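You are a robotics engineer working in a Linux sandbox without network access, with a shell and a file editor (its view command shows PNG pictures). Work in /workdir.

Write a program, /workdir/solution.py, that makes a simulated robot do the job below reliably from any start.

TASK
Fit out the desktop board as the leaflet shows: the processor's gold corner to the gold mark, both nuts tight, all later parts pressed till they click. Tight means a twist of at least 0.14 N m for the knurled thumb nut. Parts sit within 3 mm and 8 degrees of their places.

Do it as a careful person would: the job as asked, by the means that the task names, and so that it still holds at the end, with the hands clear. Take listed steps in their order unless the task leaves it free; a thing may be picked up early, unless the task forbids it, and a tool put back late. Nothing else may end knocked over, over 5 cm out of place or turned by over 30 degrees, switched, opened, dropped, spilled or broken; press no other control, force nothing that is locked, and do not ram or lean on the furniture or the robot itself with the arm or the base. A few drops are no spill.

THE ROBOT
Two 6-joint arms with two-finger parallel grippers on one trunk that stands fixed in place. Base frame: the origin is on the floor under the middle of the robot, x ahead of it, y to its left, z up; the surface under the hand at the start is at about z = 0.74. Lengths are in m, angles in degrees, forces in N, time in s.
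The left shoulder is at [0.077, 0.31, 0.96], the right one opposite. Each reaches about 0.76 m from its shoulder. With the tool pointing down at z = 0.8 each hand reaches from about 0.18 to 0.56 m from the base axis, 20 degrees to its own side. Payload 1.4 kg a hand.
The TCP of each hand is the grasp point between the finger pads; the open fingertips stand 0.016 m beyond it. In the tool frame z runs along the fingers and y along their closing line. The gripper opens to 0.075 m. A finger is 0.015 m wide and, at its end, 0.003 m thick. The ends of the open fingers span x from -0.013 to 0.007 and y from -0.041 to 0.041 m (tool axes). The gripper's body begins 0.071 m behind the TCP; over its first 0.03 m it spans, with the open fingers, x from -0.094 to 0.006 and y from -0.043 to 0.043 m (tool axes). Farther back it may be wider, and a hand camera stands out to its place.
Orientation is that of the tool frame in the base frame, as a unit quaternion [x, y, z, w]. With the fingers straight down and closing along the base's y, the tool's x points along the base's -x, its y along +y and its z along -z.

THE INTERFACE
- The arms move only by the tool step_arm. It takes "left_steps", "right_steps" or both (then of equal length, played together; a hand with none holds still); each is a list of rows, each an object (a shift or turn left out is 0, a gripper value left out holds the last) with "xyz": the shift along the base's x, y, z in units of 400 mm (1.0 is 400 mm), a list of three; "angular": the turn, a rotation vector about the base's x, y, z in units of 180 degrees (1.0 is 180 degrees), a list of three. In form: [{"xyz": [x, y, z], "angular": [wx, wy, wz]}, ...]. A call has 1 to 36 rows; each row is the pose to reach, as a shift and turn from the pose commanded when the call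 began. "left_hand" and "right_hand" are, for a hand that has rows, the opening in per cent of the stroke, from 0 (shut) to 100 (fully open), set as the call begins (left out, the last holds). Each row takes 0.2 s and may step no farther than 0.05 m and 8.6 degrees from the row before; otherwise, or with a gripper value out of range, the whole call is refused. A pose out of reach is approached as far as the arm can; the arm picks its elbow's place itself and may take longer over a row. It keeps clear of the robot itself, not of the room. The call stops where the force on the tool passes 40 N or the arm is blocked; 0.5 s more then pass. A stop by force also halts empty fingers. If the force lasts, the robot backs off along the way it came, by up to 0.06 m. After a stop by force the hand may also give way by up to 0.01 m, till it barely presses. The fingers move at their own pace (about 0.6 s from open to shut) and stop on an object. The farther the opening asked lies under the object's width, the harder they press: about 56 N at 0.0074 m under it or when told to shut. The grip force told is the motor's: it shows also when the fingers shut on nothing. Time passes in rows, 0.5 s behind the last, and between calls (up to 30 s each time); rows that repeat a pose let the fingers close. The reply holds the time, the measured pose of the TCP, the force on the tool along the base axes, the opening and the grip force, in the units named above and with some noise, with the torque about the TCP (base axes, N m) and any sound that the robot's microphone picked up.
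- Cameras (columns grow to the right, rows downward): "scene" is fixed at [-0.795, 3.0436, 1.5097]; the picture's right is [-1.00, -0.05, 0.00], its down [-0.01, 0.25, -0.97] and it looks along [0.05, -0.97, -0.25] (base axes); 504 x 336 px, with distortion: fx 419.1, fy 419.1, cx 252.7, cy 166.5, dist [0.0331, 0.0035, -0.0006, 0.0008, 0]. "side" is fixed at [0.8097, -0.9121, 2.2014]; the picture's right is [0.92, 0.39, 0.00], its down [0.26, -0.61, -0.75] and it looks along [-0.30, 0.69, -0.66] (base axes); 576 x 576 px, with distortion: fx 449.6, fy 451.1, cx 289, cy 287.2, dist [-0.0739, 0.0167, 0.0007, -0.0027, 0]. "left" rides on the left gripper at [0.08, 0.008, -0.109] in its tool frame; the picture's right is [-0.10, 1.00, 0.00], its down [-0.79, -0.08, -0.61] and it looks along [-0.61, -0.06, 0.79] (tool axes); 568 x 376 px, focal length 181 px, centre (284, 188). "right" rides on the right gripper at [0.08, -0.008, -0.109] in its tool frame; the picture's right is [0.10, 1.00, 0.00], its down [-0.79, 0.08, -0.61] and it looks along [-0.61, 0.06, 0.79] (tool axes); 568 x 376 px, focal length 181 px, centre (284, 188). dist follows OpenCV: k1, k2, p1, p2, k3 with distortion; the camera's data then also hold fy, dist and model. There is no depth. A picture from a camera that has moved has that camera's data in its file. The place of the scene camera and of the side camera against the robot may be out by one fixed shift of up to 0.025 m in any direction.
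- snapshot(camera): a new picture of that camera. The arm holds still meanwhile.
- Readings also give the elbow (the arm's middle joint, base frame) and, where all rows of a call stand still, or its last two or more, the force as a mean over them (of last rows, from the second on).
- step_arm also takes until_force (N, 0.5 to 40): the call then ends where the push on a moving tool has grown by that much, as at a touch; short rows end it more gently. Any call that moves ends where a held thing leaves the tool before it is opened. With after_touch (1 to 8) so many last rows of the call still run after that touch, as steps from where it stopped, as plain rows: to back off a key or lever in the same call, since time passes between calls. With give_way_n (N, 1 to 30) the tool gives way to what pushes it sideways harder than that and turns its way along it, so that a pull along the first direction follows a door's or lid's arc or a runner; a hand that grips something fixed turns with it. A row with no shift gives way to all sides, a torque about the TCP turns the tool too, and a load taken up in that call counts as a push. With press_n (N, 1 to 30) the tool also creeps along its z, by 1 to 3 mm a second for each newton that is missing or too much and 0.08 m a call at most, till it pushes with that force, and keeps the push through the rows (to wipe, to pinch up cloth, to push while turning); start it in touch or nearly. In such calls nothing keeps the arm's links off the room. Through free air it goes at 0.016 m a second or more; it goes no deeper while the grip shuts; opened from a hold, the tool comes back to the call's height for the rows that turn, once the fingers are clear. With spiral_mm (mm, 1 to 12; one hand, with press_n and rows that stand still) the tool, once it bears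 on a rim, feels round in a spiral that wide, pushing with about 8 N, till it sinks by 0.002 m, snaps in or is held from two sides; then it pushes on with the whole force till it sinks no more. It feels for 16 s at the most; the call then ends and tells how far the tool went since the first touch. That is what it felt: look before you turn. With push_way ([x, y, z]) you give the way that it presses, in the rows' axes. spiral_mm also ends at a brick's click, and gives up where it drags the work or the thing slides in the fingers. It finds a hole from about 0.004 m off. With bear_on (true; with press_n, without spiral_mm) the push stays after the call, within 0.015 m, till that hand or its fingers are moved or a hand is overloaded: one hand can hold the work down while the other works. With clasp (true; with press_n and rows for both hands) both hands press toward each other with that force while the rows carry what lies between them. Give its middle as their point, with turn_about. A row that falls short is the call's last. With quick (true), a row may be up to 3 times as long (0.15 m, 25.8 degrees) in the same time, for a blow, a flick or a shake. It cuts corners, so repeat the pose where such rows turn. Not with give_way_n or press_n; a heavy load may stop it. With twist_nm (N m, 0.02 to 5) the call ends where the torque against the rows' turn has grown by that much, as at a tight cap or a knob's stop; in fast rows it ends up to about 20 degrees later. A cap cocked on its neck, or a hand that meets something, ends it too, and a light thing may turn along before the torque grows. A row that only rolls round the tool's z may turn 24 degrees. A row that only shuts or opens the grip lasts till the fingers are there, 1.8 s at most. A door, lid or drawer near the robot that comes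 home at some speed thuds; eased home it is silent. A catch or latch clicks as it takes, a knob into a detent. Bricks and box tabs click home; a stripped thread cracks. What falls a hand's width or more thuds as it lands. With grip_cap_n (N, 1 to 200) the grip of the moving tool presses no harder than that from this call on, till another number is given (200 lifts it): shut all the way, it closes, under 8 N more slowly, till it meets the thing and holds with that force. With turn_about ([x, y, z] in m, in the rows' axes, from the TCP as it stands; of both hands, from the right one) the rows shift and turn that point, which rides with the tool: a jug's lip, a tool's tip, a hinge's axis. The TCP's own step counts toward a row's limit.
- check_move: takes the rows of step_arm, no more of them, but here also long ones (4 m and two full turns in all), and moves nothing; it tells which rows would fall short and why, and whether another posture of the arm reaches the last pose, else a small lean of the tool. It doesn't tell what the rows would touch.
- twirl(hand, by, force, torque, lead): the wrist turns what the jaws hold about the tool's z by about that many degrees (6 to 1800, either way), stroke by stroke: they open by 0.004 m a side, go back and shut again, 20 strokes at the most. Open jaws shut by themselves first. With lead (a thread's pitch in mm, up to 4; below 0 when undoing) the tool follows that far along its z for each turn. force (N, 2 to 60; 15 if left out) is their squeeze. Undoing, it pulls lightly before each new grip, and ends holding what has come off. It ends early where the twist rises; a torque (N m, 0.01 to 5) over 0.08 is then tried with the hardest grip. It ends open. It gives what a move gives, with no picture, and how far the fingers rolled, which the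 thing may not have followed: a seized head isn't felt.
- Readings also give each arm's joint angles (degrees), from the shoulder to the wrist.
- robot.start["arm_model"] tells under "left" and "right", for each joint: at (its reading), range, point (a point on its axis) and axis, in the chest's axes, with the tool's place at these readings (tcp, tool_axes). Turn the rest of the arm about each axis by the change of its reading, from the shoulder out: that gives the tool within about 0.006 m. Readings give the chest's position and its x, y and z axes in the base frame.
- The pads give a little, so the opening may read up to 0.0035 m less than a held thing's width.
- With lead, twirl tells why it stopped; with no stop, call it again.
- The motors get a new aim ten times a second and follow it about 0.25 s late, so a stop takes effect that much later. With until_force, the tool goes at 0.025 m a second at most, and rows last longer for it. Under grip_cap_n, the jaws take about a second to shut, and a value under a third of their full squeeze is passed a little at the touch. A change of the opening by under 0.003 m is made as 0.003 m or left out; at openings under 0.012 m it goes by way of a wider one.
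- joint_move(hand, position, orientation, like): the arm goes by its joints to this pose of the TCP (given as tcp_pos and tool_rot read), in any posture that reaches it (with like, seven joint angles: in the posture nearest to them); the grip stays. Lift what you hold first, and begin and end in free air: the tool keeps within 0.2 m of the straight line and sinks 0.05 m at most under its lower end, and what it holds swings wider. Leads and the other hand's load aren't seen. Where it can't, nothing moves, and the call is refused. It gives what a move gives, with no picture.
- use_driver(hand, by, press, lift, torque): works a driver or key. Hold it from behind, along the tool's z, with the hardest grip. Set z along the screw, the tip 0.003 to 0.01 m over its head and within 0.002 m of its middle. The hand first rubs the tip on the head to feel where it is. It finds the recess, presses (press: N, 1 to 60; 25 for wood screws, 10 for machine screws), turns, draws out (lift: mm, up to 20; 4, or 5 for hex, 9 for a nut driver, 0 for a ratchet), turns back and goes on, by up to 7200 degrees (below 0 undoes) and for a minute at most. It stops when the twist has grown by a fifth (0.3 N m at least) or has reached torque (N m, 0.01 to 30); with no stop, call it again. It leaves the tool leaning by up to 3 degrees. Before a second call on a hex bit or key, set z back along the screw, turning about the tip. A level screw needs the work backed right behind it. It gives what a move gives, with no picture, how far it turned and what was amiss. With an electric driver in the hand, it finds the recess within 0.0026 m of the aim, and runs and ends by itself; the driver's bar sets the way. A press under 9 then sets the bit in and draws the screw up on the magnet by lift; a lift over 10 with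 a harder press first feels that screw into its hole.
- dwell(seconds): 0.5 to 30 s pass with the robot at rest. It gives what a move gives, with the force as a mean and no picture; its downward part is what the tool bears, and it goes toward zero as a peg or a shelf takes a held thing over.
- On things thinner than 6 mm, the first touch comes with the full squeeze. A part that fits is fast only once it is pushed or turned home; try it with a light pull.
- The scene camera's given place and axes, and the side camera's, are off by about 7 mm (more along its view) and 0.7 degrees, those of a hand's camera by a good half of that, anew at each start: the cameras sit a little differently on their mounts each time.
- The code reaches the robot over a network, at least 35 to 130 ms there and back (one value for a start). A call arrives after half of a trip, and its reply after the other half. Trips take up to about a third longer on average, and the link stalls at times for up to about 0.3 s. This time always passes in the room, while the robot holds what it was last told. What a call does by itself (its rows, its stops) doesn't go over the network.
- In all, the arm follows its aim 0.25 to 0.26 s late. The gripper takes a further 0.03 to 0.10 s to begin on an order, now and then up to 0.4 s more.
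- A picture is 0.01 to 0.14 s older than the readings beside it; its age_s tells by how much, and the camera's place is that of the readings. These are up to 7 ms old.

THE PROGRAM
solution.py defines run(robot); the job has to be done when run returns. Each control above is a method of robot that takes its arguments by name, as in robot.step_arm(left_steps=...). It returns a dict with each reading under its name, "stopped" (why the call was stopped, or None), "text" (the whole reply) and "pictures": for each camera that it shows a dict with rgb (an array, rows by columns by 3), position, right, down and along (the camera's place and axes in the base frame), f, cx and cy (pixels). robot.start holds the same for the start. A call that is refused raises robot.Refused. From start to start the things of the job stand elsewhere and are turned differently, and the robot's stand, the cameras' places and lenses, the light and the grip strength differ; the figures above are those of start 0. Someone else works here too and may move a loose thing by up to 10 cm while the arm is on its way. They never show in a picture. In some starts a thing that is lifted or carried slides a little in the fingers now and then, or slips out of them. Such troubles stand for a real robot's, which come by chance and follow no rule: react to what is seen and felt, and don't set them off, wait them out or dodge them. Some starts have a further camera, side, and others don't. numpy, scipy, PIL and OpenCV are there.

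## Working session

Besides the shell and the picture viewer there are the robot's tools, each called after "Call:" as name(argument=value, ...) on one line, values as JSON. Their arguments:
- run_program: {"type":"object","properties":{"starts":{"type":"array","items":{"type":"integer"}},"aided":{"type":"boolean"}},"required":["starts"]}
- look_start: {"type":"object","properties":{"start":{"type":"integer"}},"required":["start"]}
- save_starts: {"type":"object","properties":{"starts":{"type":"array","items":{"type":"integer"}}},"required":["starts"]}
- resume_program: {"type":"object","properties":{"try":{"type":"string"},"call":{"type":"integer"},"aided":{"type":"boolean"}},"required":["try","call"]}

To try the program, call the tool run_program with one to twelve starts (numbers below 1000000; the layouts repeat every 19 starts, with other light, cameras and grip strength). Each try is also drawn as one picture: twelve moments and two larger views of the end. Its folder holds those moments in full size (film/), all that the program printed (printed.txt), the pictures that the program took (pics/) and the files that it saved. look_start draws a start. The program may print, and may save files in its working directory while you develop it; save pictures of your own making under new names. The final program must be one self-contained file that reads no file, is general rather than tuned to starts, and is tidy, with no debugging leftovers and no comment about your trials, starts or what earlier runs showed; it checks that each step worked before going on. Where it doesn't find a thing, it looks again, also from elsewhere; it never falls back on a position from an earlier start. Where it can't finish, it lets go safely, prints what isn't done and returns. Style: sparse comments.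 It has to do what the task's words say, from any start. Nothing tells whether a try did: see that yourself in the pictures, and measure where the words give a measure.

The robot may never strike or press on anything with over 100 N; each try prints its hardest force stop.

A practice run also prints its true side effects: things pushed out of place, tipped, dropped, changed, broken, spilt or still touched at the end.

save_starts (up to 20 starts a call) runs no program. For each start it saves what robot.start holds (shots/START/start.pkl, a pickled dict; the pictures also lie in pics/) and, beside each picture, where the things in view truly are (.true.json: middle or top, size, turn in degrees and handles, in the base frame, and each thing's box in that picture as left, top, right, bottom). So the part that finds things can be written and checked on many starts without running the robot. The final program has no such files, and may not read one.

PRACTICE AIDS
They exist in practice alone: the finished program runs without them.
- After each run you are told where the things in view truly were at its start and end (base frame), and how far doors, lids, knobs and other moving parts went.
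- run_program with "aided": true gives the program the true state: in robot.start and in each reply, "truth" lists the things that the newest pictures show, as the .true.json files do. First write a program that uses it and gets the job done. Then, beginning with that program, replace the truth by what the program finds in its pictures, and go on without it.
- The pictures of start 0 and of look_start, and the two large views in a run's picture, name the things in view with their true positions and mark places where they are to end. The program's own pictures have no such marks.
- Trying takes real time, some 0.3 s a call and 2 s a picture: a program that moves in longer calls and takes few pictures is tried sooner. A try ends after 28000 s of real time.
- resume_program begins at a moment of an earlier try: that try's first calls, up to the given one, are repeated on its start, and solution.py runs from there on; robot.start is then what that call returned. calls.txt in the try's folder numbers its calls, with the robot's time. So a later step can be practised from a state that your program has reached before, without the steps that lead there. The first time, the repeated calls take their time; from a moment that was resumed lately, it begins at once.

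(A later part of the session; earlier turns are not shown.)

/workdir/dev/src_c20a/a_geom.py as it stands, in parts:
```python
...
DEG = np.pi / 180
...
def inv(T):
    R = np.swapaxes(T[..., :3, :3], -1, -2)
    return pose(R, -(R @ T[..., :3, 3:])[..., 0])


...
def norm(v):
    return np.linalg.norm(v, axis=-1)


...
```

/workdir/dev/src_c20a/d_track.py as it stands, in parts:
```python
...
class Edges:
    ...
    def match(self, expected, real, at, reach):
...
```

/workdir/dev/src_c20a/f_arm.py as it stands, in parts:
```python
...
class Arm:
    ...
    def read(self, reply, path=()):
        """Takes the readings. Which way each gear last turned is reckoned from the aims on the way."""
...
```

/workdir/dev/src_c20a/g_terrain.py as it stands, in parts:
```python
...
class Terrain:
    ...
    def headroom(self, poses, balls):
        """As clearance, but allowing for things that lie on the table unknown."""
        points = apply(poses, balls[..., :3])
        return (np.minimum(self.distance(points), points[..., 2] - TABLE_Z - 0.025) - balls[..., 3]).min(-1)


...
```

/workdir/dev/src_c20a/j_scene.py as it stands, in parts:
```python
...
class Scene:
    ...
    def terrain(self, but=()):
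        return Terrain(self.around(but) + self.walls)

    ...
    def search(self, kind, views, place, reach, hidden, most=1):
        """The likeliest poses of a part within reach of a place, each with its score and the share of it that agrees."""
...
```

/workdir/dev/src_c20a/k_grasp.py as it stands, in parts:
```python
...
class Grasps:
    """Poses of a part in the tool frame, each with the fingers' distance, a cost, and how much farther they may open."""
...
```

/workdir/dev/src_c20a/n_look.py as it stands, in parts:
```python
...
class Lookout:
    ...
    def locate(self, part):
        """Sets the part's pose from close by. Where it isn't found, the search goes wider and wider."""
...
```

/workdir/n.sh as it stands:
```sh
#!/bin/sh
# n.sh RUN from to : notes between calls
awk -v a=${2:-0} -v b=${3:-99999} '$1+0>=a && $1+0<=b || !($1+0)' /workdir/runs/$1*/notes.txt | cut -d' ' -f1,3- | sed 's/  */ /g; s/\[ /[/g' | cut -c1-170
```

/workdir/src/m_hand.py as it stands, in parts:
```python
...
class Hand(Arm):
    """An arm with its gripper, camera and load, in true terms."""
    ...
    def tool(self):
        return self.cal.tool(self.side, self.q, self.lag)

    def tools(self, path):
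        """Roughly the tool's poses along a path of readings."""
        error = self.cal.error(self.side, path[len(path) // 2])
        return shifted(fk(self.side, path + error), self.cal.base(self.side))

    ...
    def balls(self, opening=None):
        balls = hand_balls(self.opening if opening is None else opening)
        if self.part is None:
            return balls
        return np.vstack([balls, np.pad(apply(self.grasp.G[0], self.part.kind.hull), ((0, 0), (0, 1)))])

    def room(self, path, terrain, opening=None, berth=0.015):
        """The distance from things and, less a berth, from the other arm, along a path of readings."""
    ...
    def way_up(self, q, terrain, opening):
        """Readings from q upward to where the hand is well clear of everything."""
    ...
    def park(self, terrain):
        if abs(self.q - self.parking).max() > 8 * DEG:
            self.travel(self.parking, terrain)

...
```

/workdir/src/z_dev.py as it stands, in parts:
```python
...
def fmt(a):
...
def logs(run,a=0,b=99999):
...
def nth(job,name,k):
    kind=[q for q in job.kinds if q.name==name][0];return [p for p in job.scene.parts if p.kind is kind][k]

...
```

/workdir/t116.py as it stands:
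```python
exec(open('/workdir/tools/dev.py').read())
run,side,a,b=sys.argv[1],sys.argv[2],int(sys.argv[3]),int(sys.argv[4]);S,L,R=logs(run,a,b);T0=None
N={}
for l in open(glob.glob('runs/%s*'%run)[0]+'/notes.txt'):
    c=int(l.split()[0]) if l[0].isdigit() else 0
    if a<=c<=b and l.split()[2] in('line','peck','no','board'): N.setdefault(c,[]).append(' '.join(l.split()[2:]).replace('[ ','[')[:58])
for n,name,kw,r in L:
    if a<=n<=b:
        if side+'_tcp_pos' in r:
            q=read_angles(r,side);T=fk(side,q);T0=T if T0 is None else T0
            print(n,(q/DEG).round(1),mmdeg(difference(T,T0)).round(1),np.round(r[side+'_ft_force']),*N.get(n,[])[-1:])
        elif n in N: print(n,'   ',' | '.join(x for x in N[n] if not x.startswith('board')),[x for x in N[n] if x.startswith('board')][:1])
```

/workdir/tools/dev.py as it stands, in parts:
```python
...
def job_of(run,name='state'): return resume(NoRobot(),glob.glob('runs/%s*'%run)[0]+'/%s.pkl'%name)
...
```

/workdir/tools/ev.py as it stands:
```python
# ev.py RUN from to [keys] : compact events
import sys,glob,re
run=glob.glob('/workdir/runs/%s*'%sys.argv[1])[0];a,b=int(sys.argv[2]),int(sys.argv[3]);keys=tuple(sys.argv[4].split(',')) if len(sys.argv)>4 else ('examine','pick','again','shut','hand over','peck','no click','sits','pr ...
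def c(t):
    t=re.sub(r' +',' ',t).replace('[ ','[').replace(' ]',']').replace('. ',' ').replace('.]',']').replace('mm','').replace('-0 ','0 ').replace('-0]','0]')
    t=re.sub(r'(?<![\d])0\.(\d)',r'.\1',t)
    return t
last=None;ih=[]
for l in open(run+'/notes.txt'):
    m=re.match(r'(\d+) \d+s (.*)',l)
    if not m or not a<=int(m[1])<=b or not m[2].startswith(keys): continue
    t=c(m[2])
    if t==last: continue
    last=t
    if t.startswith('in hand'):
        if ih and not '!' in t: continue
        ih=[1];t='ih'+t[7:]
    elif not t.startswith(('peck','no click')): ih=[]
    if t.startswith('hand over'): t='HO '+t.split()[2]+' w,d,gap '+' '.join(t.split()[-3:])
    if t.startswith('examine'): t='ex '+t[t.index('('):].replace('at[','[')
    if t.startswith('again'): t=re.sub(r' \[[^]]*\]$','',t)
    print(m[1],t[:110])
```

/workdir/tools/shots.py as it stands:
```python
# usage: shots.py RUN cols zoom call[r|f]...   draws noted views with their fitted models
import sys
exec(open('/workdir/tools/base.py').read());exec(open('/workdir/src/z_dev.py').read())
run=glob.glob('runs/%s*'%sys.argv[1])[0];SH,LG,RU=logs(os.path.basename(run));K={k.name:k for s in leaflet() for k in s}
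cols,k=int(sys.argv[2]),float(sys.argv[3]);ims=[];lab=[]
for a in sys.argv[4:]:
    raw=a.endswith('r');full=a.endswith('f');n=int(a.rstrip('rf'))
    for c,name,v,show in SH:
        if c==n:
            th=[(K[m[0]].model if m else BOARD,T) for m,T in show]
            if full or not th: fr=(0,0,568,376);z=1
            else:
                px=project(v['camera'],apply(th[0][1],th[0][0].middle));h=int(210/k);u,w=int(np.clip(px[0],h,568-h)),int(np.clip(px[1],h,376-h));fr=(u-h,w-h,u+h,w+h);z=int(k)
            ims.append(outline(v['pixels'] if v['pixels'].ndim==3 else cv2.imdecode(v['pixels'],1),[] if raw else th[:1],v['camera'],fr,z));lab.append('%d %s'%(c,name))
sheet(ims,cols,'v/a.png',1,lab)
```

```bash
cd /workdir && cat > t130.py <<'E'
import sys,glob,re
import numpy as np
for pre in sys.argv[1:]:
  for run in sorted(glob.glob('/workdir/runs/%s*'%pre)):
    s=run.split('start')[1];cur=None;st=0
    for l in open(run+'/notes.txt'):
        m=re.match(r'(\d+) \d+s (.*)',l)
        if not m: continue
        n,t=int(m[1]),m[2]
        if t.startswith('====='): name=t[6:10]
        v=lambda t:np.array(re.search(r'\[([^]]*)\]',t)[1].split(),float)
        if t.startswith('hand over'):
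            if st: print(out,'--')
            out='%s@%d %s w%s:'%(s,n,name,t.split()[-3][:-2]);st=1
        elif st and t.startswith('again'): out+=' %s(%.0f)'%(t.split()[1].replace('0.','.'),np.linalg.norm(v(t)[:3]))
        elif st and t.startswith('shut'): out+=' s%s'%t.split()[1][:-2]
        elif st and t.startswith('in hand'):
            d=v(t);out+=' -> %s d%.0f a%.0f'%(t.split()[2].replace('0.','.'),np.linalg.norm(d[:3]),np.linalg.norm(d[3:]));print(out);st=0
E
python3 t130.py 047 | cut -c1-150; sed -n 1,45p src/b_render.py
```

```text
88@236 long w56.0: .51/.87/.9(2) .33/.72/.8!(8) .35/.78/.7!(7) s55.3 -> .39/.58/1.0 d2 a1
88@284 long w14.0: .61/.73/.9!(6) .54/.82/.9!(7) s13.4 -> .43/.87/.9 d0 a0
88@589 secu w18.0: .74/.96/.1(0) s16.7 -> .92/.86/.9! d5 a2
89@648 star w20.0: .49/.66/.1(4) .57/.74/.2(3) .68/.98/.2(2) .46/.59/.1(1) s18.7 -> .72/.87/.8 d1 a0
89@696 wire w30.0: .59/.68/.7(2) .59/.71/.7(2) s14.9 -> .21/.30/.9 d2 a0
89@709 wire w30.7: .58/.78/.8!(5) s30.7 -> .65/.67/.8! d1 a14
89@719 wire w9.0: .56/.60/.9(3) .44/.46/.9(4) .47/.56/.9(4) s8.9 -> .97/.93/1.0 d2 a1
90@284 long w56.0: .49/.76/.9!(5) s56.2 -> .32/.47/1.0 d2 a2
90@713 secu w18.0: .65/.86/.2(2) .00/.72/.0(3) s17.3 -> 1.00/.95/.9 d1 a1
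91@277 star w20.0: .30/.96/.1!(5) -> .49/.64/.4 d1 a1
91@285 star w20.0: .39/.86/.1!(5) s18.9 -> .77/.88/1.0 d4 a2
91@322 wire w30.0: .59/.88/.4(3) s29.0 -> .68/.87/1.0 d3 a3
91@366 netw w1.2: .58/.62/1.0(4) s0.4 -> .75/.74/1.0 d1 a3
92@363 long w14.0: .63/.67/.9(2) .63/.69/.9(2) s13.0 -> .66/.64/.9 d1 a0
93@132 secu w18.0: .26/.98/.0!(6) s17.0 -> .86/.97/.9! d8 a2
93@203 secu w8.0: -> .83/.63/1.0 d0 a1
93@467 star w20.0: .70/.78/.7(4) .78/.74/.7(5) .74/.74/.7(4) s19.0 -> .89/.79/1.0 d1 a2
93@483 star w20.0: .95/.90/1.0(1) .96/.89/.9(1) s19.0 -> .88/.90/.9 d1 a0
93@530 wire w30.0: .60/.81/.4(0) .65/.94/.2(1) s28.9 -> .62/.68/.9 d2 a2
93@580 netw w1.2: .71/.63/.8(2) .64/.66/.8(3) .64/.64/.8(3) s0.3 -> .74/.71/1.0 d1 a0
94@209 fan  w58.0: .69/.67/1.0!(10) .69/.68/.9(7) s57.0 -> .79/.84/1.0 d1 a1
94@589 long w56.0: .61/.79/.7!(6) .53/.76/.6!(7) s55.5 -> .14/.67/.9 d2 a1
95@132 secu w8.0: .91/.97/1.0(2) .90/.92/1.0(2) s7.0 -> .79/.73/.7 d2 a0
95@145 secu w18.0: .60/.41/.7!(7) s16.6 -> .86/.94/1.0! d8 a8
95@404 star w20.0: .98/.79/.7(4) s19.1 -> .83/.72/1.0 d1 a1
95@414 star w20.0: .77/.85/1.0(2) .88/.85/1.0(2) s19.1 -> .86/.76/1.0 d1 a1
95@460 wire w30.0: .64/.57/.3(2) .54/.73/.3(1) .53/.60/.3(3) .56/.48/.3(3) .47/.43/.3(2) s29.5 -> .68/.58/.9 d2 a3
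95@482 wire w9.0: .00/.65/.0(2) s8.1 -> .40/.41/.9! d7 a3
95@492 wire w30.0: .64/.85/.9!(6) s29.0 -> .85/.90/.9 d1 a3
95@502 wire w9.0: .78/.88/.8(4) s8.3 -> .81/.87/.9 d1 a2
95@512 wire w30.0: .78/.89/.8(3) .77/.92/.8(4) .76/.88/.8(4) s28.6 -> .89/.88/.9 d1 a1
95@544 netw w1.2: .67/.62/.8(1) s0.4 -> .65/.73/1.0 d1 a1
95@593 vide w1.2: .79/.85/.9(4) .70/.77/1.0(4) s0.9 -> .75/.81/.9! d7 a2
96@528 long w14.0: .70/.78/.9(2) s13.3 -> .57/.70/.9! d4 a1
96@592 cloc w3.2: .00/.00/.0(0) s2.1 -> .61/.95/.5! d5 a2
96@602 cloc w3.2: .00/.00/.0(0) -> .27/.76/.6 d0 a0
96@610 cloc w3.2: .00/.00/.0(0) -> .66/.00/.5! d7 a9
96@618 cloc w3.2: .00/.41/.0!(4) -> .43/.73/.5 d0 a0
97@142 secu w18.0: .21/.74/.0(0) s17.1 -> .86/.89/1.0 d1 a0
97@333 star w12.5: .72/.80/1.0!(10) s13.3 -> .64/.92/1.0! d4 a4
97@374 wire w9.0: .76/.79/1.0(2) s8.0 -> .58/.38/.7 d1 a0
97@422 netw w2.0: .59/.55/.9(2) .49/.49/.9(3) s1.0 -> .37/.53/.6 d1 a1
97@477 vide w1.2: .82/.85/.9(4) .78/.83/1.0(2) .73/.85/1.0(3) s0.7 -> .81/.79/1.0 d2 a0

# ---------------------------------------------------------------- solids and their pictures

WIDTH, HEIGHT, FOCAL = 568, 376, 181.0
CENTRE = np.array([283.5, 187.5])


class Solid:
    """A convex body within planes. One that isn't hard is only a mark on another."""

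    def __init__(self, normals, offsets, corners, colour, hard=True):
        self.normals, self.offsets, self.corners, self.colour, self.hard = normals, offsets, corners, colour, hard


def prism(outline, axis, extent, colour, hard=True):
    """A polygon drawn out along an axis. Here and below lengths are given in mm."""
    outline = np.array(outline, float) * MM
    i, j = (axis + 1) % 3, (axis + 2) % 3
    edges = np.roll(outline, -1, 0) - outline
    out = np.c_[edges[:, 1], -edges[:, 0]] / norm(edges)[:, None]
    out *= np.sign(out[0] @ (outline[0] - outline.mean(0)))
    low, high = sorted(np.array(span(extent)) * MM)
    normals, corners = np.zeros((len(out) + 2, 3)), np.zeros((2 * len(out), 3))
    normals[:-2, [i, j]], normals[-2:, axis] = out, (-1, 1)
    corners[:, [i, j]], corners[:, axis] = np.tile(outline, (2, 1)), np.repeat([low, high], len(out))
    return Solid(normals, np.r_[(out * outline).sum(1), -low, high], corners, colour, hard)


def taper(first, last, colour, hard=True):
    """The body between two level rectangles, each given as x bounds, y bounds and z."""
    corners = np.array([[(x, y, z) for x, y in ((a, c), (b, c), (b, d), (a, d))] for (a, b), (c, d), z in (first, last)]) * MM
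    normals = np.vstack([np.cross(np.roll(corners[0], -1, 0) - corners[0], corners[1] - corners[0]), Z, Z])
    points = np.vstack([corners[0], corners[:, 0]])
    normals *= (np.sign(((points - corners.mean((0, 1))) * normals).sum(1)) / norm(normals))[:, None]
    return Solid(normals, (normals * points).sum(1), corners.reshape(8, 3), colour, hard)


def span(extent):
    return (-extent / 2, extent / 2) if np.isscalar(extent) else tuple(extent)


def box(x, y, z, colour, at=(0, 0), hard=True):
    """Each extent is a pair of bounds, or one size about the middle."""
    (x0, x1), (y0, y1) = np.add(span(x), at[0]), np.add(span(y), at[1])
    return prism([(x0, y0), (x1, y0), (x1, y1), (x0, y1)], 2, z, colour, hard)
```

```bash
cd /workdir && python3 tools/ev.py 047_start95 442 532 'plan,next,pick,shut,hand over,STUCK,!!,in hand,watch' | head -44 | cut -c1-100; echo; python3 tools/ev.py 047_start89 681 740 'plan,next,pick,shut,hand over,STUCK,!!,in hand' | head -24| cut -c1-100; grep -n "def outline_mask" -A10 src/*.py; grep -n "blocked" src/d_track.py
```

```text
445 plan 6.88 True False
445 pick wireless module right at[417 150 762] z[.22 .36 -.91] y[-.97 -.02 -.25] 30.0 41.2 16.0
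451 plan 8.64 True False
451 pick wireless module left at[417 157 764] z[.34 .03 -.94] y[.94 .04 .34] 30.0 41.2 20.0
456 shut 29.1 [30] 56
458 ih .69/.61/.9 [-.3 .3 .5 .2 2.1 -.4]
458 next [inf] 6.03 True False
460 ih .48/.51/.9 [-.7 0 .7 .2 3 -.2]
460 HO left w,d,gap 30.0 18.0 [7.4]
476 shut 29.5 [30] 57
480 ih .68/.58/.9 [-2.1 -.7 1 .2 -3.3 -.1]
480 next [inf] 10.53 True False
482 ih .73/.70/.9 [-2.8 1.1 2.1 -.5 -5.9 1]
482 HO right w,d,gap 9.0 26.0 [7.8]
486 shut 8.1 [9] 56
490 ih .40/.41/.9! [4.9 .2 5 .9 -2.3 -.4]
490 next [inf] 6.09 True False
492 ih .48/.81/.8! [3.1 -.2 9.7 -.3 -8.8 -.2]
492 HO left w,d,gap 30.0 18.0 [7.6]
496 shut 29.0 [30] 56
500 ih .85/.90/.9 [-.9 .2 1.1 .3 -2.7 -.3]
500 next [inf] 10.80 True False
502 ih .55/.74/.9 [-.8 -.1 1 0 -2.1 -.2]
502 HO right w,d,gap 9.0 34.0 [5.4]
506 shut 8.3 [9] 56
510 ih .81/.87/.9 [.4 -.1 1.2 -.1 -1.5 0]
510 next [inf] 7.42 True False
512 ih .27/.59/.9 [1.3 -.2 .7 0 -.2 -.1]
512 HO left w,d,gap 30.0 18.0 [5.2]
522 shut 28.6 [30] 56
524 STUCK the left arm finds no free way
525 ih .89/.88/.9 [.3 .2 1.4 .2 -1.2 -.2]
525 next [3.55] 3.55 False False
525 STUCK the left arm finds no free way
526 ih .89/.88/.9 [.3 .2 1.5 .2 -1.4 -.3]
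526 next [4.05] 4.05 False False
526 STUCK the left arm finds no free way

684 plan 9.20 True False
684 pick wireless module left at[531 73 762] z[.09 -.17 -.98] y[-.69 .7 -.18] 27.0 36.6 16.0
691 shut 27.1 [27] 55
693 ih .78/.73/.8! [-.5 -.5 2.3 -4.7 -4.6 6.4]
693 next [inf] 5.04 True False
696 ih .26/.49/.8 [3.1 0 .8 0 -1.1 .1]
696 HO left w,d,gap 30.0 22.0 [2.2]
703 shut 14.9 [30] 55
707 ih .21/.30/.9 [1.5 -.5 .4 0 -.4 0]
707 next [inf] 7.50 True False
709 ih .20/.35/.8 [2.3 -.3 .3 -.1 .7 .2]
709 HO left w,d,gap 30.7 30.0 [2.9]
713 shut 30.7 [30.7] 54
717 ih .65/.67/.8! [.7 -.2 -.4 -2.9 12.4 -6.4]
717 next [inf] 9.38 True False
719 ih .51/.71/.9 [-.2 -.6 -.2 .1 1.2 -.5]
719 HO right w,d,gap 9.0 24.0 [6.9]
729 shut 8.9 [9] 55
733 ih .97/.93/1.0 [1.2 -.1 1.5 .3 -1 -.7]
733 next [inf] 4.50 True False
735 ih .48/.56/1.0! [1.8 .7 2.1 .2 -2.8 -3.9]
735 HO left w,d,gap 30.0 28.0 [7.4]
src/h_find.py:20:def outline_mask(camera, bodies, margin=0):
src/h_find.py-21-    """The pixels that convex bodies cover, each given by its corners."""
src/h_find.py-22-    mask = np.zeros((HEIGHT, WIDTH), np.uint8)
src/h_find.py-23-    for corners in bodies:
src/h_find.py-24-        if ((corners - camera[:3, 3]) @ camera[:3, 2]).max() > 0.004:
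src/h_find.py-25-            cv2.fillConvexPoly(mask, cv2.convexHull(np.round(project(camera, corners) * 4).astype(np.int32)), 1, shift=2)
src/h_find.py-26-    return cv2.dilate(mask, np.ones((2 * margin + 1,) * 2))
src/h_find.py-27-
src/h_find.py-28-
src/h_find.py-29-def bodies_of(things):
src/h_find.py-30-    return [apply(T, corners) for model, T in things for corners in model.hulls]
12:        self.blocked = np.zeros((HEIGHT, WIDTH), np.uint8)
62:            colours = tint(colours, face, zoom, behind, real, view.blocked[frame[1]:frame[3], frame[0]:frame[2]] == 0)
67:        usable = (own > 0) & (rest < own * 1.002) & (view.blocked[frame[1]:frame[3], frame[0]:frame[2]] == 0)
```

```bash
cd /workdir && cat tools/dev.py | head -40; cat > t131.py <<'E'
exec(open('/workdir/tools/dev.py').read())
def note(*a,**k): pass
def at(run,state,call):
    job=job_of(run,state);S,L,R=logs(run,call-5,call);r=[r for n,_,_,r in L if n<=call and 'left_tcp_pos' in r][-1]
    for h in job.hands.values(): h.read(r);h.aim=h.q
    return job
for run,state,call,side in (('047_start95','after_start_button',524,'left'),('047_start98','after_stick_drive',609,'right')):
    job=at(run,state,call);h=job.hands[side];ter=job.scene.terrain()
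    print(run,(h.q/DEG).round(),(h.other.q/DEG).round(),fmt(h.tool),fmt(h.other.tool),h.opening,h.other.part)
    up=h.way_up(h.q,ter,h.opening);print(len(up),h.room(up,ter)*1e3,ter.headroom(h.tools(up),h.balls())*1e3)
    path=np.linspace(up[-1],h.parking,30);print((h.room(path,ter)*1e3).round(),(ter.headroom(h.tools(path),h.balls())*1e3).round())
E
python3 t131.py; ./n.sh 047_start98 600 609 | cut -c1-150 | tail -12
```

```text
exec(open('/workdir/tools/base.py').read());exec(open('/workdir/src/z_dev.py').read())
def note(*a,view=None,show=()):
    if a[0]!='run': print(' '.join(fmt(x) for x in a))
class NoRobot:
    start=None;Refused=Exception
def job_of(run,name='state'): return resume(NoRobot(),glob.glob('runs/%s*'%run)[0]+'/%s.pkl'%name)
def put(hand,T,opening=None):
    hand.q=hand.aim=hand.cal.readings(hand.side,T)
    if opening is not None: hand.opening=opening
def synth(job,camera,extra=()):
    th=job.scene.around()+list(extra)
    for h in job.hands.values():
        th+=[(fingers(h.opening),h.tool),(palm(h.opening),h.tool)]+([(h.part.model,h.load)] if h.part else [])
    th=[(m,T) for m,T in th if apply(inv(camera)@T,m.corners)[:,2].min()>0.003 or m is BOARD]
    c,f,n,o=render(th,camera,(0,0,568,376),1);c[0]=MAT
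    return np.clip(c[f],0,255).astype(np.uint8)[::-1,::-1].copy()
def view_of(d):
    v=View.__new__(View);v.__dict__.update(d);v.pixels=cv2.imdecode(d['pixels'],1);v.blocked=np.zeros((HEIGHT,WIDTH),np.uint8)
    v.hand=[(fingers(v.opening),v.tool),(fingers(v.other[1]),v.other[0])];return v
047_start95 [-47.  34.  54. -81.  17. -85.] [  5.  56. -11.  57.  65.  79.] at[411 -42 879] z[ 0.87 -0.45 -0.19] y[-0.09  0.23 -0.97] at[466 -90 872] z[-0.2   0.88 -0.44] y[ 0.98  0.19 -0.05] 0.021 None
1 [7.85] [26.]
[11. 14. 26. 26. 19. 13. 23. 19. 20. 18. 24. 26. 26. 26. 26. 26. 26. 26. 26. 26. 26. 26. 26. 26. 26. 26. 26. 26. 26. 26.] [26. 26. 26. 26. 19. 13. 23. 19. 20. 18. 24. 26. 26. 26. 26. 26. 26. 26. 26. 26. 26. 26. 26. 26. 26. 26. 26. 26. 26. 26.]
047_start98 [ 23.  62. -38.  55.   0.   2.] [35.  7.  7. 76.  1.  0.] at[523 -97 799] z[ 0.24  0.1  -0.97] y[-0.4   0.92  0.  ] at[270 449 979] z[-0.04  0.01 -1.  ] y[-0.55  0.83  0.03] 0.0 None
3 [14.36 20.91 26.  ] [14.36 20.91 26.  ]
[26. 26. 26. 26. 26. 26. 26. 26. 26. 26. 26. 26. 26. 26. 26. 26. 26. 26. 26. 26. 26. 26. 26. 26. 26. 26. 26. 26. 26. 26.] [26. 26. 26. 26. 26. 26. 26. 26. 26. 26. 26. 26. 26. 26. 26. 26. 26. 26. 26. 26. 26. 26. 26. 26. 26. 26. 26. 26. 26. 26.]
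605 sink 0.26 0.25 1.62
607 !! heard: snap
607 push 15 1
609 pressed right at[522 -95 777] z[0.24 0.1 -0.97] y[-0.41 0.91 -0. ] True
609 saved after_stick_drive cpu 225 rss 382
609 ===== drive heat sink 0
609 STUCK the right arm finds no free way
609 STUCK the right arm finds no free way
609 STUCK the right arm finds no free way
609 FAILED drive heat sink
609 saved after_drive_heat_sink cpu 228 rss 382
609 ===== memory stick 0
```

```bash
cd /workdir && cat > t131.py <<'E'
exec(open('/workdir/tools/dev.py').read())
def note(*a,**k): pass
def at(run,state,call):
    job=job_of(run,state);S,L,R=logs(run,call-5,call);r=[r for n,_,_,r in L if n<=call and 'left_tcp_pos' in r][-1]
    for h in job.hands.values(): h.read(r);h.aim=h.q
    return job
old=Hand.route
def route(s,start,goal,terrain,opening,detour):
    path=np.linspace(start,goal,25);print(s.side,(start/DEG).round(),(goal/DEG).round(),fmt(s.cal.tool(s.side,goal)),opening,(s.room(path,terrain,opening)*1e3).round(),(s.room(np.array([start,goal]),terrain,opening)*1e3).round(1))
    return old(s,start,goal,terrain,opening,detour)
Hand.route=route
job=at('047_start98','after_stick_drive',609)
try: job.locate(nth(job,'drive heat sink',0))
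except Exception as e: print(traceback.format_exc()[-300:])
job=at('047_start95','after_start_button',524);p=nth(job,'wireless module',0);h=job.hands['right']
S,L,R=logs('047_start95',525,525);sh=[s for s in S if s[0]==525][0];T=sh[3][0][1]
h.part=p;p.state='held';h.grasp=Grasps((inv(h.tool)@T)[None],np.array([.03]),np.zeros(1),np.array([.016]))
try: job.hands['left'].park(job.scene.terrain([p]))
except Exception as e: print(traceback.format_exc()[-300:])
E
python3 t131.py
```

```text
right [ 23.  60. -42.  61.   0.   2.] [-14.  59. -33.  70.  -0. -10.] at[ 466 -415  803] z[-0.04  0.01 -1.  ] y[0.04 1.   0.01] 0.075 [12. 15. 15. 16. 17. 22. 26. 25. 20. 18. 19. 21. 26. 26. 26. 26. 26. 26. 26. 26. 25. 24. 23. 22. 22.] [15.1 21.9]
s = self.route(up[-1], down[0], terrain, widest, detour)
  File "/workdir/t131.py", line 10, in route
    return old(s,start,goal,terrain,opening,detour)
  File "src/m_hand.py", line 146, in route
    raise Stuck('the %s arm finds no free way' % self.side)
sol.Stuck: the right arm finds no free way

left [-47.  34.  54. -81.  17. -85.] [35.  7.  8. 76.  1.  0.] at[272 439 977] z[-0.1  -0.02 -0.99] y[-0.56  0.83  0.04] 0.021 [11.  7. 16. 22. 14. 22. 20. 19. 20. 26. 26. 26. 26. 26. 26. 26. 26. 26. 26. 26. 26. 26. 26. 26. 26.] [13.2 26. ]
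ss = self.route(up[-1], down[0], terrain, widest, detour)
  File "/workdir/t131.py", line 10, in route
    return old(s,start,goal,terrain,opening,detour)
  File "src/m_hand.py", line 146, in route
    raise Stuck('the %s arm finds no free way' % self.side)
sol.Stuck: the left arm finds no free way
```

```bash
cd /workdir && python3 tools/ev.py 047_start89 372 470 'examine,plan,next,pick,again,shut,STUCK,!!,lay,in hand,refind,dot' | head -26 | cut -c1-130; echo; python3 tools/ev.py 047_start93 208 290 'examine,plan,next,pick,again,shut,STUCK,!!,lay,in hand,refind' | head -20| cut -c1-130; echo;  python3 tools/ev.py 047_start91 103 150 'examine,plan,next,pick,shut,STUCK,!!,lay,in hand,refind' | head -14| cut -c1-130
```

```text
374 ex ((1.03 .83 .81) (1.03 .84 .79)) [384 -63 746] z[.92 .39 -.01] y[.39 -.92 .01] E?
374 dot -1 .64 100 15.46
374 plan 6.11 False True
374 pick buzzer left at[390 -56 758] z[.03 -.09 -1] y[.92 .39 -.01] 16.0 32.0 12.7
377 again 1.13/.85/1.0 [.1 -.4 -.1 0 0 .4] E?
380 again 1.10/.97/1.0 [-1.5 -1.3 -.2 0 0 .4] E?
382 shut 15.4 [16] 55
384 ih .88/.98/.9 [-.7 0 -.2 0 0 0]
384 next [inf] 5.41 False True
386 lay down at[363 199 751] z[-.57 -.82 0] y[-.82 .57 0] at[352 202 748] z[-.57 -.82 .02] y[-.82 .57 .04]
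391 ex () () ()
391 ex () () ()
393 ex () () ()
393 ex () () ()
393 refind at[333 217 746] z[-.63 -.77 0] y[-.77 .63 0]
395 ex ((.92 .85 .25) (.87 .82 .26) (.24 .37 .21) (.24 .38 .20)) [335 218 746] z[-.58 -.82 -.01] y[-.82 .58 0] E?
395 dot 1 .63 74 21
395 plan 9.23 False True
395 pick buzzer left at[328 213 758] z[0 .01 -1] y[.58 .82 .01] 16.0 32.0 12.2
397 again .87/.98/1.0 [-.7 -2.3 .1 0 .1 .5] E?
400 again .85/.97/1.0 [-2.1 -1.8 -.1 -.1 .1 .8] E?
403 again .89/.93/1.0 [-1.7 -1.6 0 -.1 .1 1.1] E?
406 again .86/.85/1.0 [-1.9 -1.5 0 -.1 .1 1] E?
409 again .83/.97/1.0 [-2 -2 -.1 -.1 .1 1.3] E?
411 shut 15.1 [16] 55
413 ih .81/.64/.8 [-1.3 .1 -.5 0 .1 0]

211 ex ((1.09 .92 .75) (1.08 .91 .72) (.82 .56 .55) (.74 .91 .53)) [407 -203 745] z[-.18 .98 .03] y[.98 .18 0] E?
211 plan 6.32 False True
211 pick buzzer right at[403 -196 758] z[-.01 .03 -1] y[-.18 .98 .03] 16.0 32.0 12.3
213 again .98/.99/1.0 [1.9 .6 .3 -.1 0 .6] E?
215 shut 15.3 [16] 50
217 ih .82/.97/1.0 [-.5 -.1 -.1 0 .1 -.1]
217 next [inf] 5.81 False True
219 lay down at[360 8 746] z[-.57 -.82 0] y[-.82 .57 0] at[356 5 747] z[-.57 -.82 .02] y[-.82 .57 0]
224 ex ((1.14 .80 .78) (1.12 .79 .78)) [353 8 746] z[-.56 -.83 0] y[-.83 .56 0] E?
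224 plan 4.97 False False
224 pick buzzer left at[341 -10 755] z[.36 .54 -.76] y[.83 -.56 0] 11.9 27.9 15.6
227 again .94/.95/1.0 [-1.5 2.3 .1 .1 0 .6] E?
230 again .98/.91/1.0 [-1.5 1.9 .1 .1 0 .6] E?
233 again .97/.89/1.0 [-1.6 1.7 0 .1 0 .5] E?
238 ex ((1.14 .88 .80) (1.13 .88 .79) (.47 .47 .58) (.40 .32 .58)) [344 -4 746] z[.55 .84 -.01] y[.84 -.55 -.01] E
238 plan 4.88 False False
238 pick buzzer left at[341 -9 755] z[.34 .54 -.77] y[.84 -.55 -.01] 11.9 27.9 15.6
241 again .96/.91/1.0 [-1.4 .4 .1 0 0 1] E?
244 again .96/.82/1.0 [-1.7 -.4 .1 .1 0 0] E?
247 again .96/.94/1.0 [-2.2 -.4 .1 0 0 0] E?

103 ex ((.96 .73 .77) (.70 .68 .53)) [701 178 744] z[.73 .69 -.01] y[.69 -.73 -.01] E?
103 plan inf False False
103 STUCK the security module lies out of reach
106 ex ((1.00 .86 .59) (1.00 .87 .58) (.42 .32 .38) (.22 .36 .39)) [474 -249 745] z[.84 .55 .01] y[.55 -.84 0] E?
106 plan 6.26 False True
106 pick buzzer right at[479 -242 758] z[.01 .01 -1] y[.84 .55 .01] 16.0 32.0 12.2
111 shut 15.2 [16] 55
113 ih .84/.98/1.0 [-.3 0 -.1 0 -.2 0]
113 next [inf] 5.62 False True
115 lay down at[358 123 751] z[-.06 -1 0] y[-1 .06 0] at[352 121 748] z[-.07 -1 .02] y[-1 .07 .02]
120 ex () () ()
120 ex () () ()
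123 ex ((.49 .43 .71) (.37 .34 .70) (.40 .29 .61) (.42 .38 .53)) [361 112 757] z[-.86 .22 -.46] y[.37 .89 -.26] E?
123 ex ((.41 .45 .23) (.30 .34 .24) (.22 .32 .24) (.31 .30 .19)) [355 126 755] z[-.07 -1 0] y[-1 .07 -.01] E(-350 
```

```bash
cd /workdir && python3 tools/ev.py 047_start93 224 340 'arrive,pick,shut,STUCK,refind,stock,examine,dot' | cut -c1-100 | head -40; python3 t116.py 047_start93 left 226 235; python3 tools/shots.py 047_start93 4 3 224 227 230 233
```

```text
224 ex ((1.14 .80 .78) (1.12 .79 .78)) [353 8 746] z[-.56 -.83 0] y[-.83 .56 0] E?
224 dot 1 .61 129 22
224 pick buzzer left at[341 -10 755] z[.36 .54 -.76] y[.83 -.56 0] 11.9 27.9 15.6
228 arrive [2.9 3.8 -6.5]
231 arrive [3.8 -1.2 -4.9]
234 arrive [4.2 -.5 -4.6]
238 ex ((1.14 .88 .80) (1.13 .88 .79) (.47 .47 .58) (.40 .32 .58)) [344 -4 746] z[.55 .84 -.01] y[.8
238 dot -1 .64 126 22
238 pick buzzer left at[341 -9 755] z[.34 .54 -.77] y[.84 -.55 -.01] 11.9 27.9 15.6
242 arrive [2.1 1.6 -4.5]
245 arrive [3 1.8 -4]
248 arrive [3.9 .2 -3.9]
252 ex ((1.11 .84 .79) (1.08 .82 .78) (.45 .42 .54) (.40 .46 .54)) [353 10 746] z[-.55 -.83 0] y[-.8
252 dot 1 .64 88 21
252 pick buzzer left at[341 -8 755] z[.35 .54 -.76] y[.83 -.55 -.01] 11.9 27.9 15.6
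256 arrive [1.8 4.4 -5.9]
259 arrive [1.3 -3.2 -2.7]
262 arrive [4.6 -.3 -4.2]
265 arrive [3.4 -.4 -4.6]
269 ex ((1.11 .96 .77) (1.10 .83 .74) (.83 .62 .52) (.42 .44 .53)) [352 10 746] z[-.55 -.83 -.01] y[
269 dot 1 .63 142 20
269 pick buzzer left at[340 -8 755] z[.36 .54 -.76] y[.83 -.55 0] 11.9 27.9 15.7
273 arrive [3.4 2.2 -4.8]
276 arrive [2.6 1.2 -4.9]
279 arrive [3 1.2 -4.7]
283 ex ((1.12 .80 .79) (1.12 .78 .79) (.42 .44 .55)) [353 10 746] z[-.55 -.83 .01] y[-.83 .55 0] E?
283 dot 1 .64 138 23
283 pick buzzer left at[341 -8 756] z[.35 .53 -.77] y[.83 -.55 0] 11.9 27.9 15.5
287 arrive [2.3 .1 -4.6]
290 arrive [3.5 -1 -2.7]
293 arrive [1 .9 -3.5]
297 ex ((1.12 .85 .80) (1.12 .80 .73) (.84 .79 .60)) [343 -3 746] z[.54 .84 0] y[.84 -.54 0] E?
297 dot -1 .64 84 22
297 pick buzzer left at[340 -8 756] z[.35 .54 -.76] y[.84 -.54 0] 11.9 27.9 15.6
301 arrive [3 .7 -4.7]
304 arrive [4 .5 -4.4]
307 arrive [2.9 1 -4.4]
311 ex ((1.13 .84 .81) (1.12 .81 .79) (.85 .81 .62) (.27 .32 .57)) [343 -3 746] z[.54 .84 0] y[.84 -
311 dot -1 .63 98 21
311 pick buzzer left at[340 -8 755] z[.34 .55 -.77] y[.84 -.54 -.01] 11.9 27.9 15.6
226 [-66.6  69.9 -32.7  74.3  31.6  50.3] [0. 0. 0. 0. 0. 0.] [-3.  8.  2.]
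227      ['board 0.73 318 [3.8 5.4 1.9 -0.3 -0.1 0.8] 1']
228 [-66.1  72.6 -33.4  71.8  31.9  50. ] [  4.6   1.2 -20.2  -0.4  -0.6   0.7] [-4. 10.  6.]
229 [-66.   69.5 -30.3  73.5  31.5  50.9] [ 0.4 10.  -4.2  1.3  0.9  0.2] [-0.  0. -1.]
230      ['board 0.76 329 [3.5 4.1 1.9 -0.2 0. 0.6] 1']
231 [-66.3  72.  -31.9  71.8  31.7  50.8] [  1.3   4.2 -19.9   0.6   0.3  -0.1] [-2.  4.  8.]
232 [-65.8  70.5 -32.2  73.5  31.4  50.5] [ 3.8  5.9 -7.   0.3  0.4  0.8] [-0.  1. -3.]
233      ['board 0.76 331 [3.2 3.4 2.6 -0.2 -0.1 0.5] 1']
234 [-66.3  72.  -31.8  71.5  31.9  50.6] [  2.3   4.3 -19.8   0.4  -0.1   0. ] [-2.  3.  7.]
235 [-65.8  70.5 -31.6  73.2  31.4  50.2] [ 2.8  7.7 -8.6  0.5  0.4  1. ] [ 3. -8. -4.]
```

```bash
cd /workdir && cat > t132.py <<'E'
exec(open('/workdir/tools/dev.py').read())
S,L,R=logs(sys.argv[1],int(sys.argv[2]),int(sys.argv[3]))
for side,goal,q,signs,aim,part,n in R:
    if int(sys.argv[2])<=n<=int(sys.argv[3]): print(n,side,(goal/DEG).round(1),'miss',((q-goal)/DEG).round(1),'aim-q',((aim-q)/DEG).round(1),signs)
print([r['text'][-300:] for n,_,_,r in L if n==int(sys.argv[2])+2][0])
E
python3 t132.py 047_start93 226 250; grep -n "^TRUNK" -A3 src/*.py; grep -n "^LOW\|^HIGH" src/a_geom.py
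```

```text
228 left [-66.   73.1 -32.6  71.2  31.3  50.5] miss [-0.1 -0.5 -0.8  0.6  0.6 -0.5] aim-q [ 0.5  1.8 -0.1 -1.4 -0.9 -0.2] [ 1  1 -1 -1 -1 -1]
231 left [-66.1  73.2 -32.7  71.3  31.4  50.4] miss [-0.2 -1.1  0.7  0.5  0.3  0.4] aim-q [-0.1  2.8  0.3 -1.6  0.4  0.5] [-1  1  1 -1  1  1]
234 left [-66.1  73.  -32.5  71.1  31.4  50.4] miss [-0.2 -1.1  0.7  0.4  0.5  0.2] aim-q [-0.1  3.1  0.1 -1.7  0.1  0.6] [-1  1  1 -1  1  1]
242 left [-65.4  73.9 -34.7  72.9  30.1  49.8] miss [-0.1 -0.7 -0.1  0.2  0.3 -0.3] aim-q [ 0.5  2.1 -0.8 -1.1 -0.6 -0.4] [ 1  1 -1 -1 -1 -1]
245 left [-65.6  73.3 -33.5  71.9  30.5  50.5] miss [-0.  -0.6 -0.3  0.5  0.4 -0.2] aim-q [ 0.4  2.3 -0.6 -1.4 -0.9 -0.3] [ 1  1 -1 -1 -1 -1]
248 left [-65.6  73.2 -33.3  71.8  30.4  50.5] miss [ 0.  -0.3 -0.8  1.4  0.2 -0.3] aim-q [ 0.4  2.2 -0.  -2.5 -0.8 -0.2] [ 1  1 -1 -1 -1 -1]
8
right_finger_force: 0.1
right_joint angles: [-35.2, 6.9, 0.0, 97.6, 76.1, 90.7, 0.1]
right_elbow: [0.102, -0.3298, 1.222]
left joints allow a turn about the tool's z of: [60.0, -170.0]
chest position: [-0.0001, -0.0001, 0.9601]
chest axes: [[1.0, 0.0, 0.0001], [0.0, 1.0, 0.0], [-0.0001, 0.0, 1.0]]
src/c_models.py:73:TRUNK = [box(260, 900, (0, 1000), BLACK), box(385, 490, (0, 1050), BLACK)]
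src/c_models.py-74-LEAFLET = Model([box((-8, 150), 430, (0, 12), WHITE), box((2, 150), 430, (0, 300), WHITE)])
src/c_models.py-75-
src/c_models.py-76-
93:LOW = np.array([-140, -88, -60, -88, -88, -118]) * DEG
94:HIGH = np.array([140, 118, 66, 88, 88, 118]) * DEG
```

View /workdir/v/a.png

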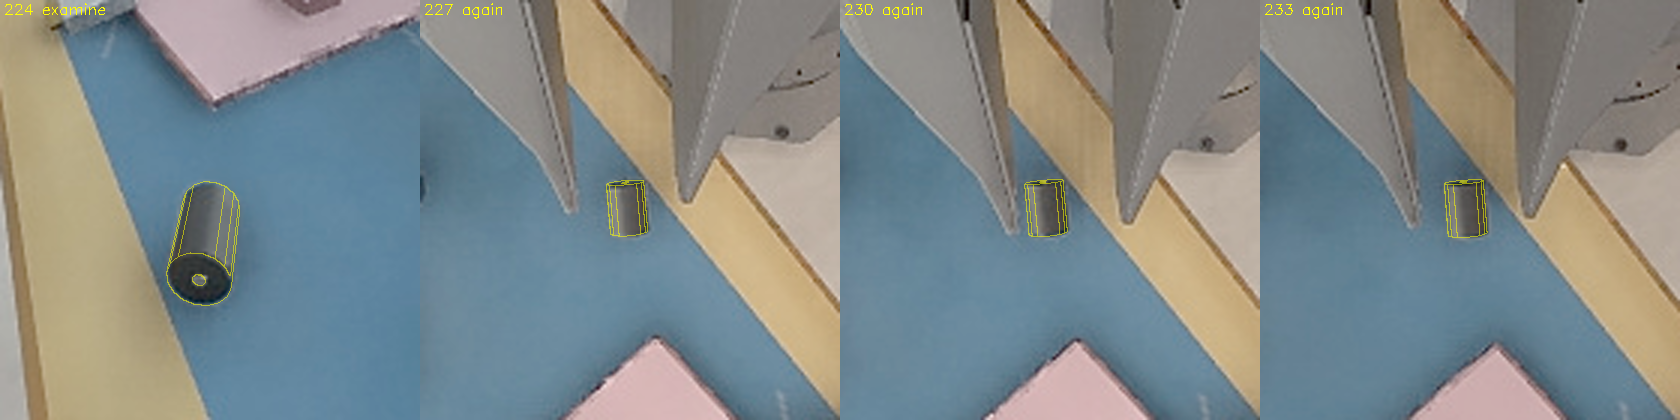

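```bash
cd /workdir && python3 tools/ev.py 047_start91 123 225 'examine,STUCK,refind,stock,pick' | cut -c1-120 | head -34; sed -n '/def find(/,$p' src/j_scene.py
```

```text
123 ex ((.49 .43 .71) (.37 .34 .70) (.40 .29 .61) (.42 .38 .53)) [361 112 757] z[-.86 .22 -.46] y[.37 .89 -.26] E?
123 ex ((.41 .45 .23) (.30 .34 .24) (.22 .32 .24) (.31 .30 .19)) [355 126 755] z[-.07 -1 0] y[-1 .07 -.01] E(-350 
123 refind at[703 133 746] z[.15 .99 0] y[.99 -.15 0]
126 ex () () ()
126 ex () () ()
129 ex () () ()
129 ex () () ()
129 refind at[515 76 746] z[-1 0 0] y[0 1 0]
131 ex () () ()
131 ex ((.29 .79 .51) (.18 .35 .48) (.13 .20 .61) (44.1 .23 .44)) [496 81 750] z[-.56 .82 .08] y[.81 .53 .26] E(-2
133 ex () () ()
133 ex ((.38 .66 .66) (.26 .52 .66) (.31 .34 .65) (.34 .32 .55)) [492 80 750] z[-.52 .85 .04] y[.83 .5 .23] E(-218
133 refind at[317 171 746] z[-.1 -1 0] y[-1 .1 0]
135 ex ((.18 .55 .58) (.21 .52 .51) (.21 .60 .40) (.20 .52 .40)) [306 176 746] z[.02 -1 0] y[-1 -.02 -.02] E?
135 ex ((.18 .52 .33) (.17 .39 .36) (.10 .37 .33) (81.9 .16 .32)) [303 169 740] z[.04 -.01 1] y[-.34 .94 .02] E(-4
138 ex ((.26 .45 .33) (.15 .37 .37) (.21 .38 .36) (.13 .28 .31)) [318 150 745] z[-.05 1 .06] y[1 .05 -.04] E?
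138 ex ((.19 .42 .64) (.17 .45 .59) (.17 .28 .57) (.15 .30 .58)) [314 157 740] z[-.03 0 1] y[-.58 .81 -.02] E(-391
138 refind at[311 268 746] z[.77 .63 0] y[.63 -.77 0]
141 ex () () ()
141 ex () () ()
144 ex ((.47 .62 .78) (.45 .56 .78)) [306 280 746] z[.01 -1 -.01] y[-1 -.01 0] E?
144 ex ((.26 .35 .60) (.32 .51 .53) (.24 .36 .48) (.15 .20 .37)) [304 289 750] z[0 -1 -.01] y[-1 0 0] E(-400 356 -
144 refind at[523 -461 746] z[.94 -.34 0] y[-.34 -.94 0]
147 ex () () ()
147 ex () () ()
149 ex () () ()
149 ex () () ()
149 refind at[334 -442 746] z[1 -.05 0] y[-.05 -1 0]
151 ex () () ()
151 ex () () ()
154 ex () () ()
154 ex () () ()
154 refind at[388 -215 746] z[-.47 .88 0] y[.88 .47 0]
157 ex () () ()
    def find(self, parts, views, least=0.15):
        """Looks for parts all over the table. What explains the most is taken first."""
        for part in parts:
            part.T, part.trust = None, 0
        hidden, found = self.hider(), []
        for place, size in self.blobs(views, hidden)[0]:
            for kind in {p.kind: 0 for p in parts}:
                sizes = np.sort(kind.model.high - kind.model.low)
                if size > 0.12 * sizes[1]:
                    found.append((kind, *self.search(kind, views, place, 0.005 + 0.25 * kind.radius, hidden)[0], None))
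        while found:
            best = max(found, key=lambda f: f[2] * max(f[3], 0))
            found = [f for f in found if f is not best]
            kind, T, score, share, judged = best
            place = apply(T, kind.model.middle)
            waiting = [p for p in parts if p.kind is kind and p.T is None and all(norm(place - d) > 0.012 for d in p.decoys)]
            if share < least or not waiting:
                continue
            if judged is hidden:
                waiting[0].T, waiting[0].trust = T, share
                hidden = self.hider()
            elif all(norm(place - p.middle) > 0.4 * (kind.radius + p.kind.radius) or p.state == 'held'
                     for p in self.parts if p.T is not None):
                found.append((kind, *self.search(kind, views, place, 0.004, hidden)[0], hidden))
```

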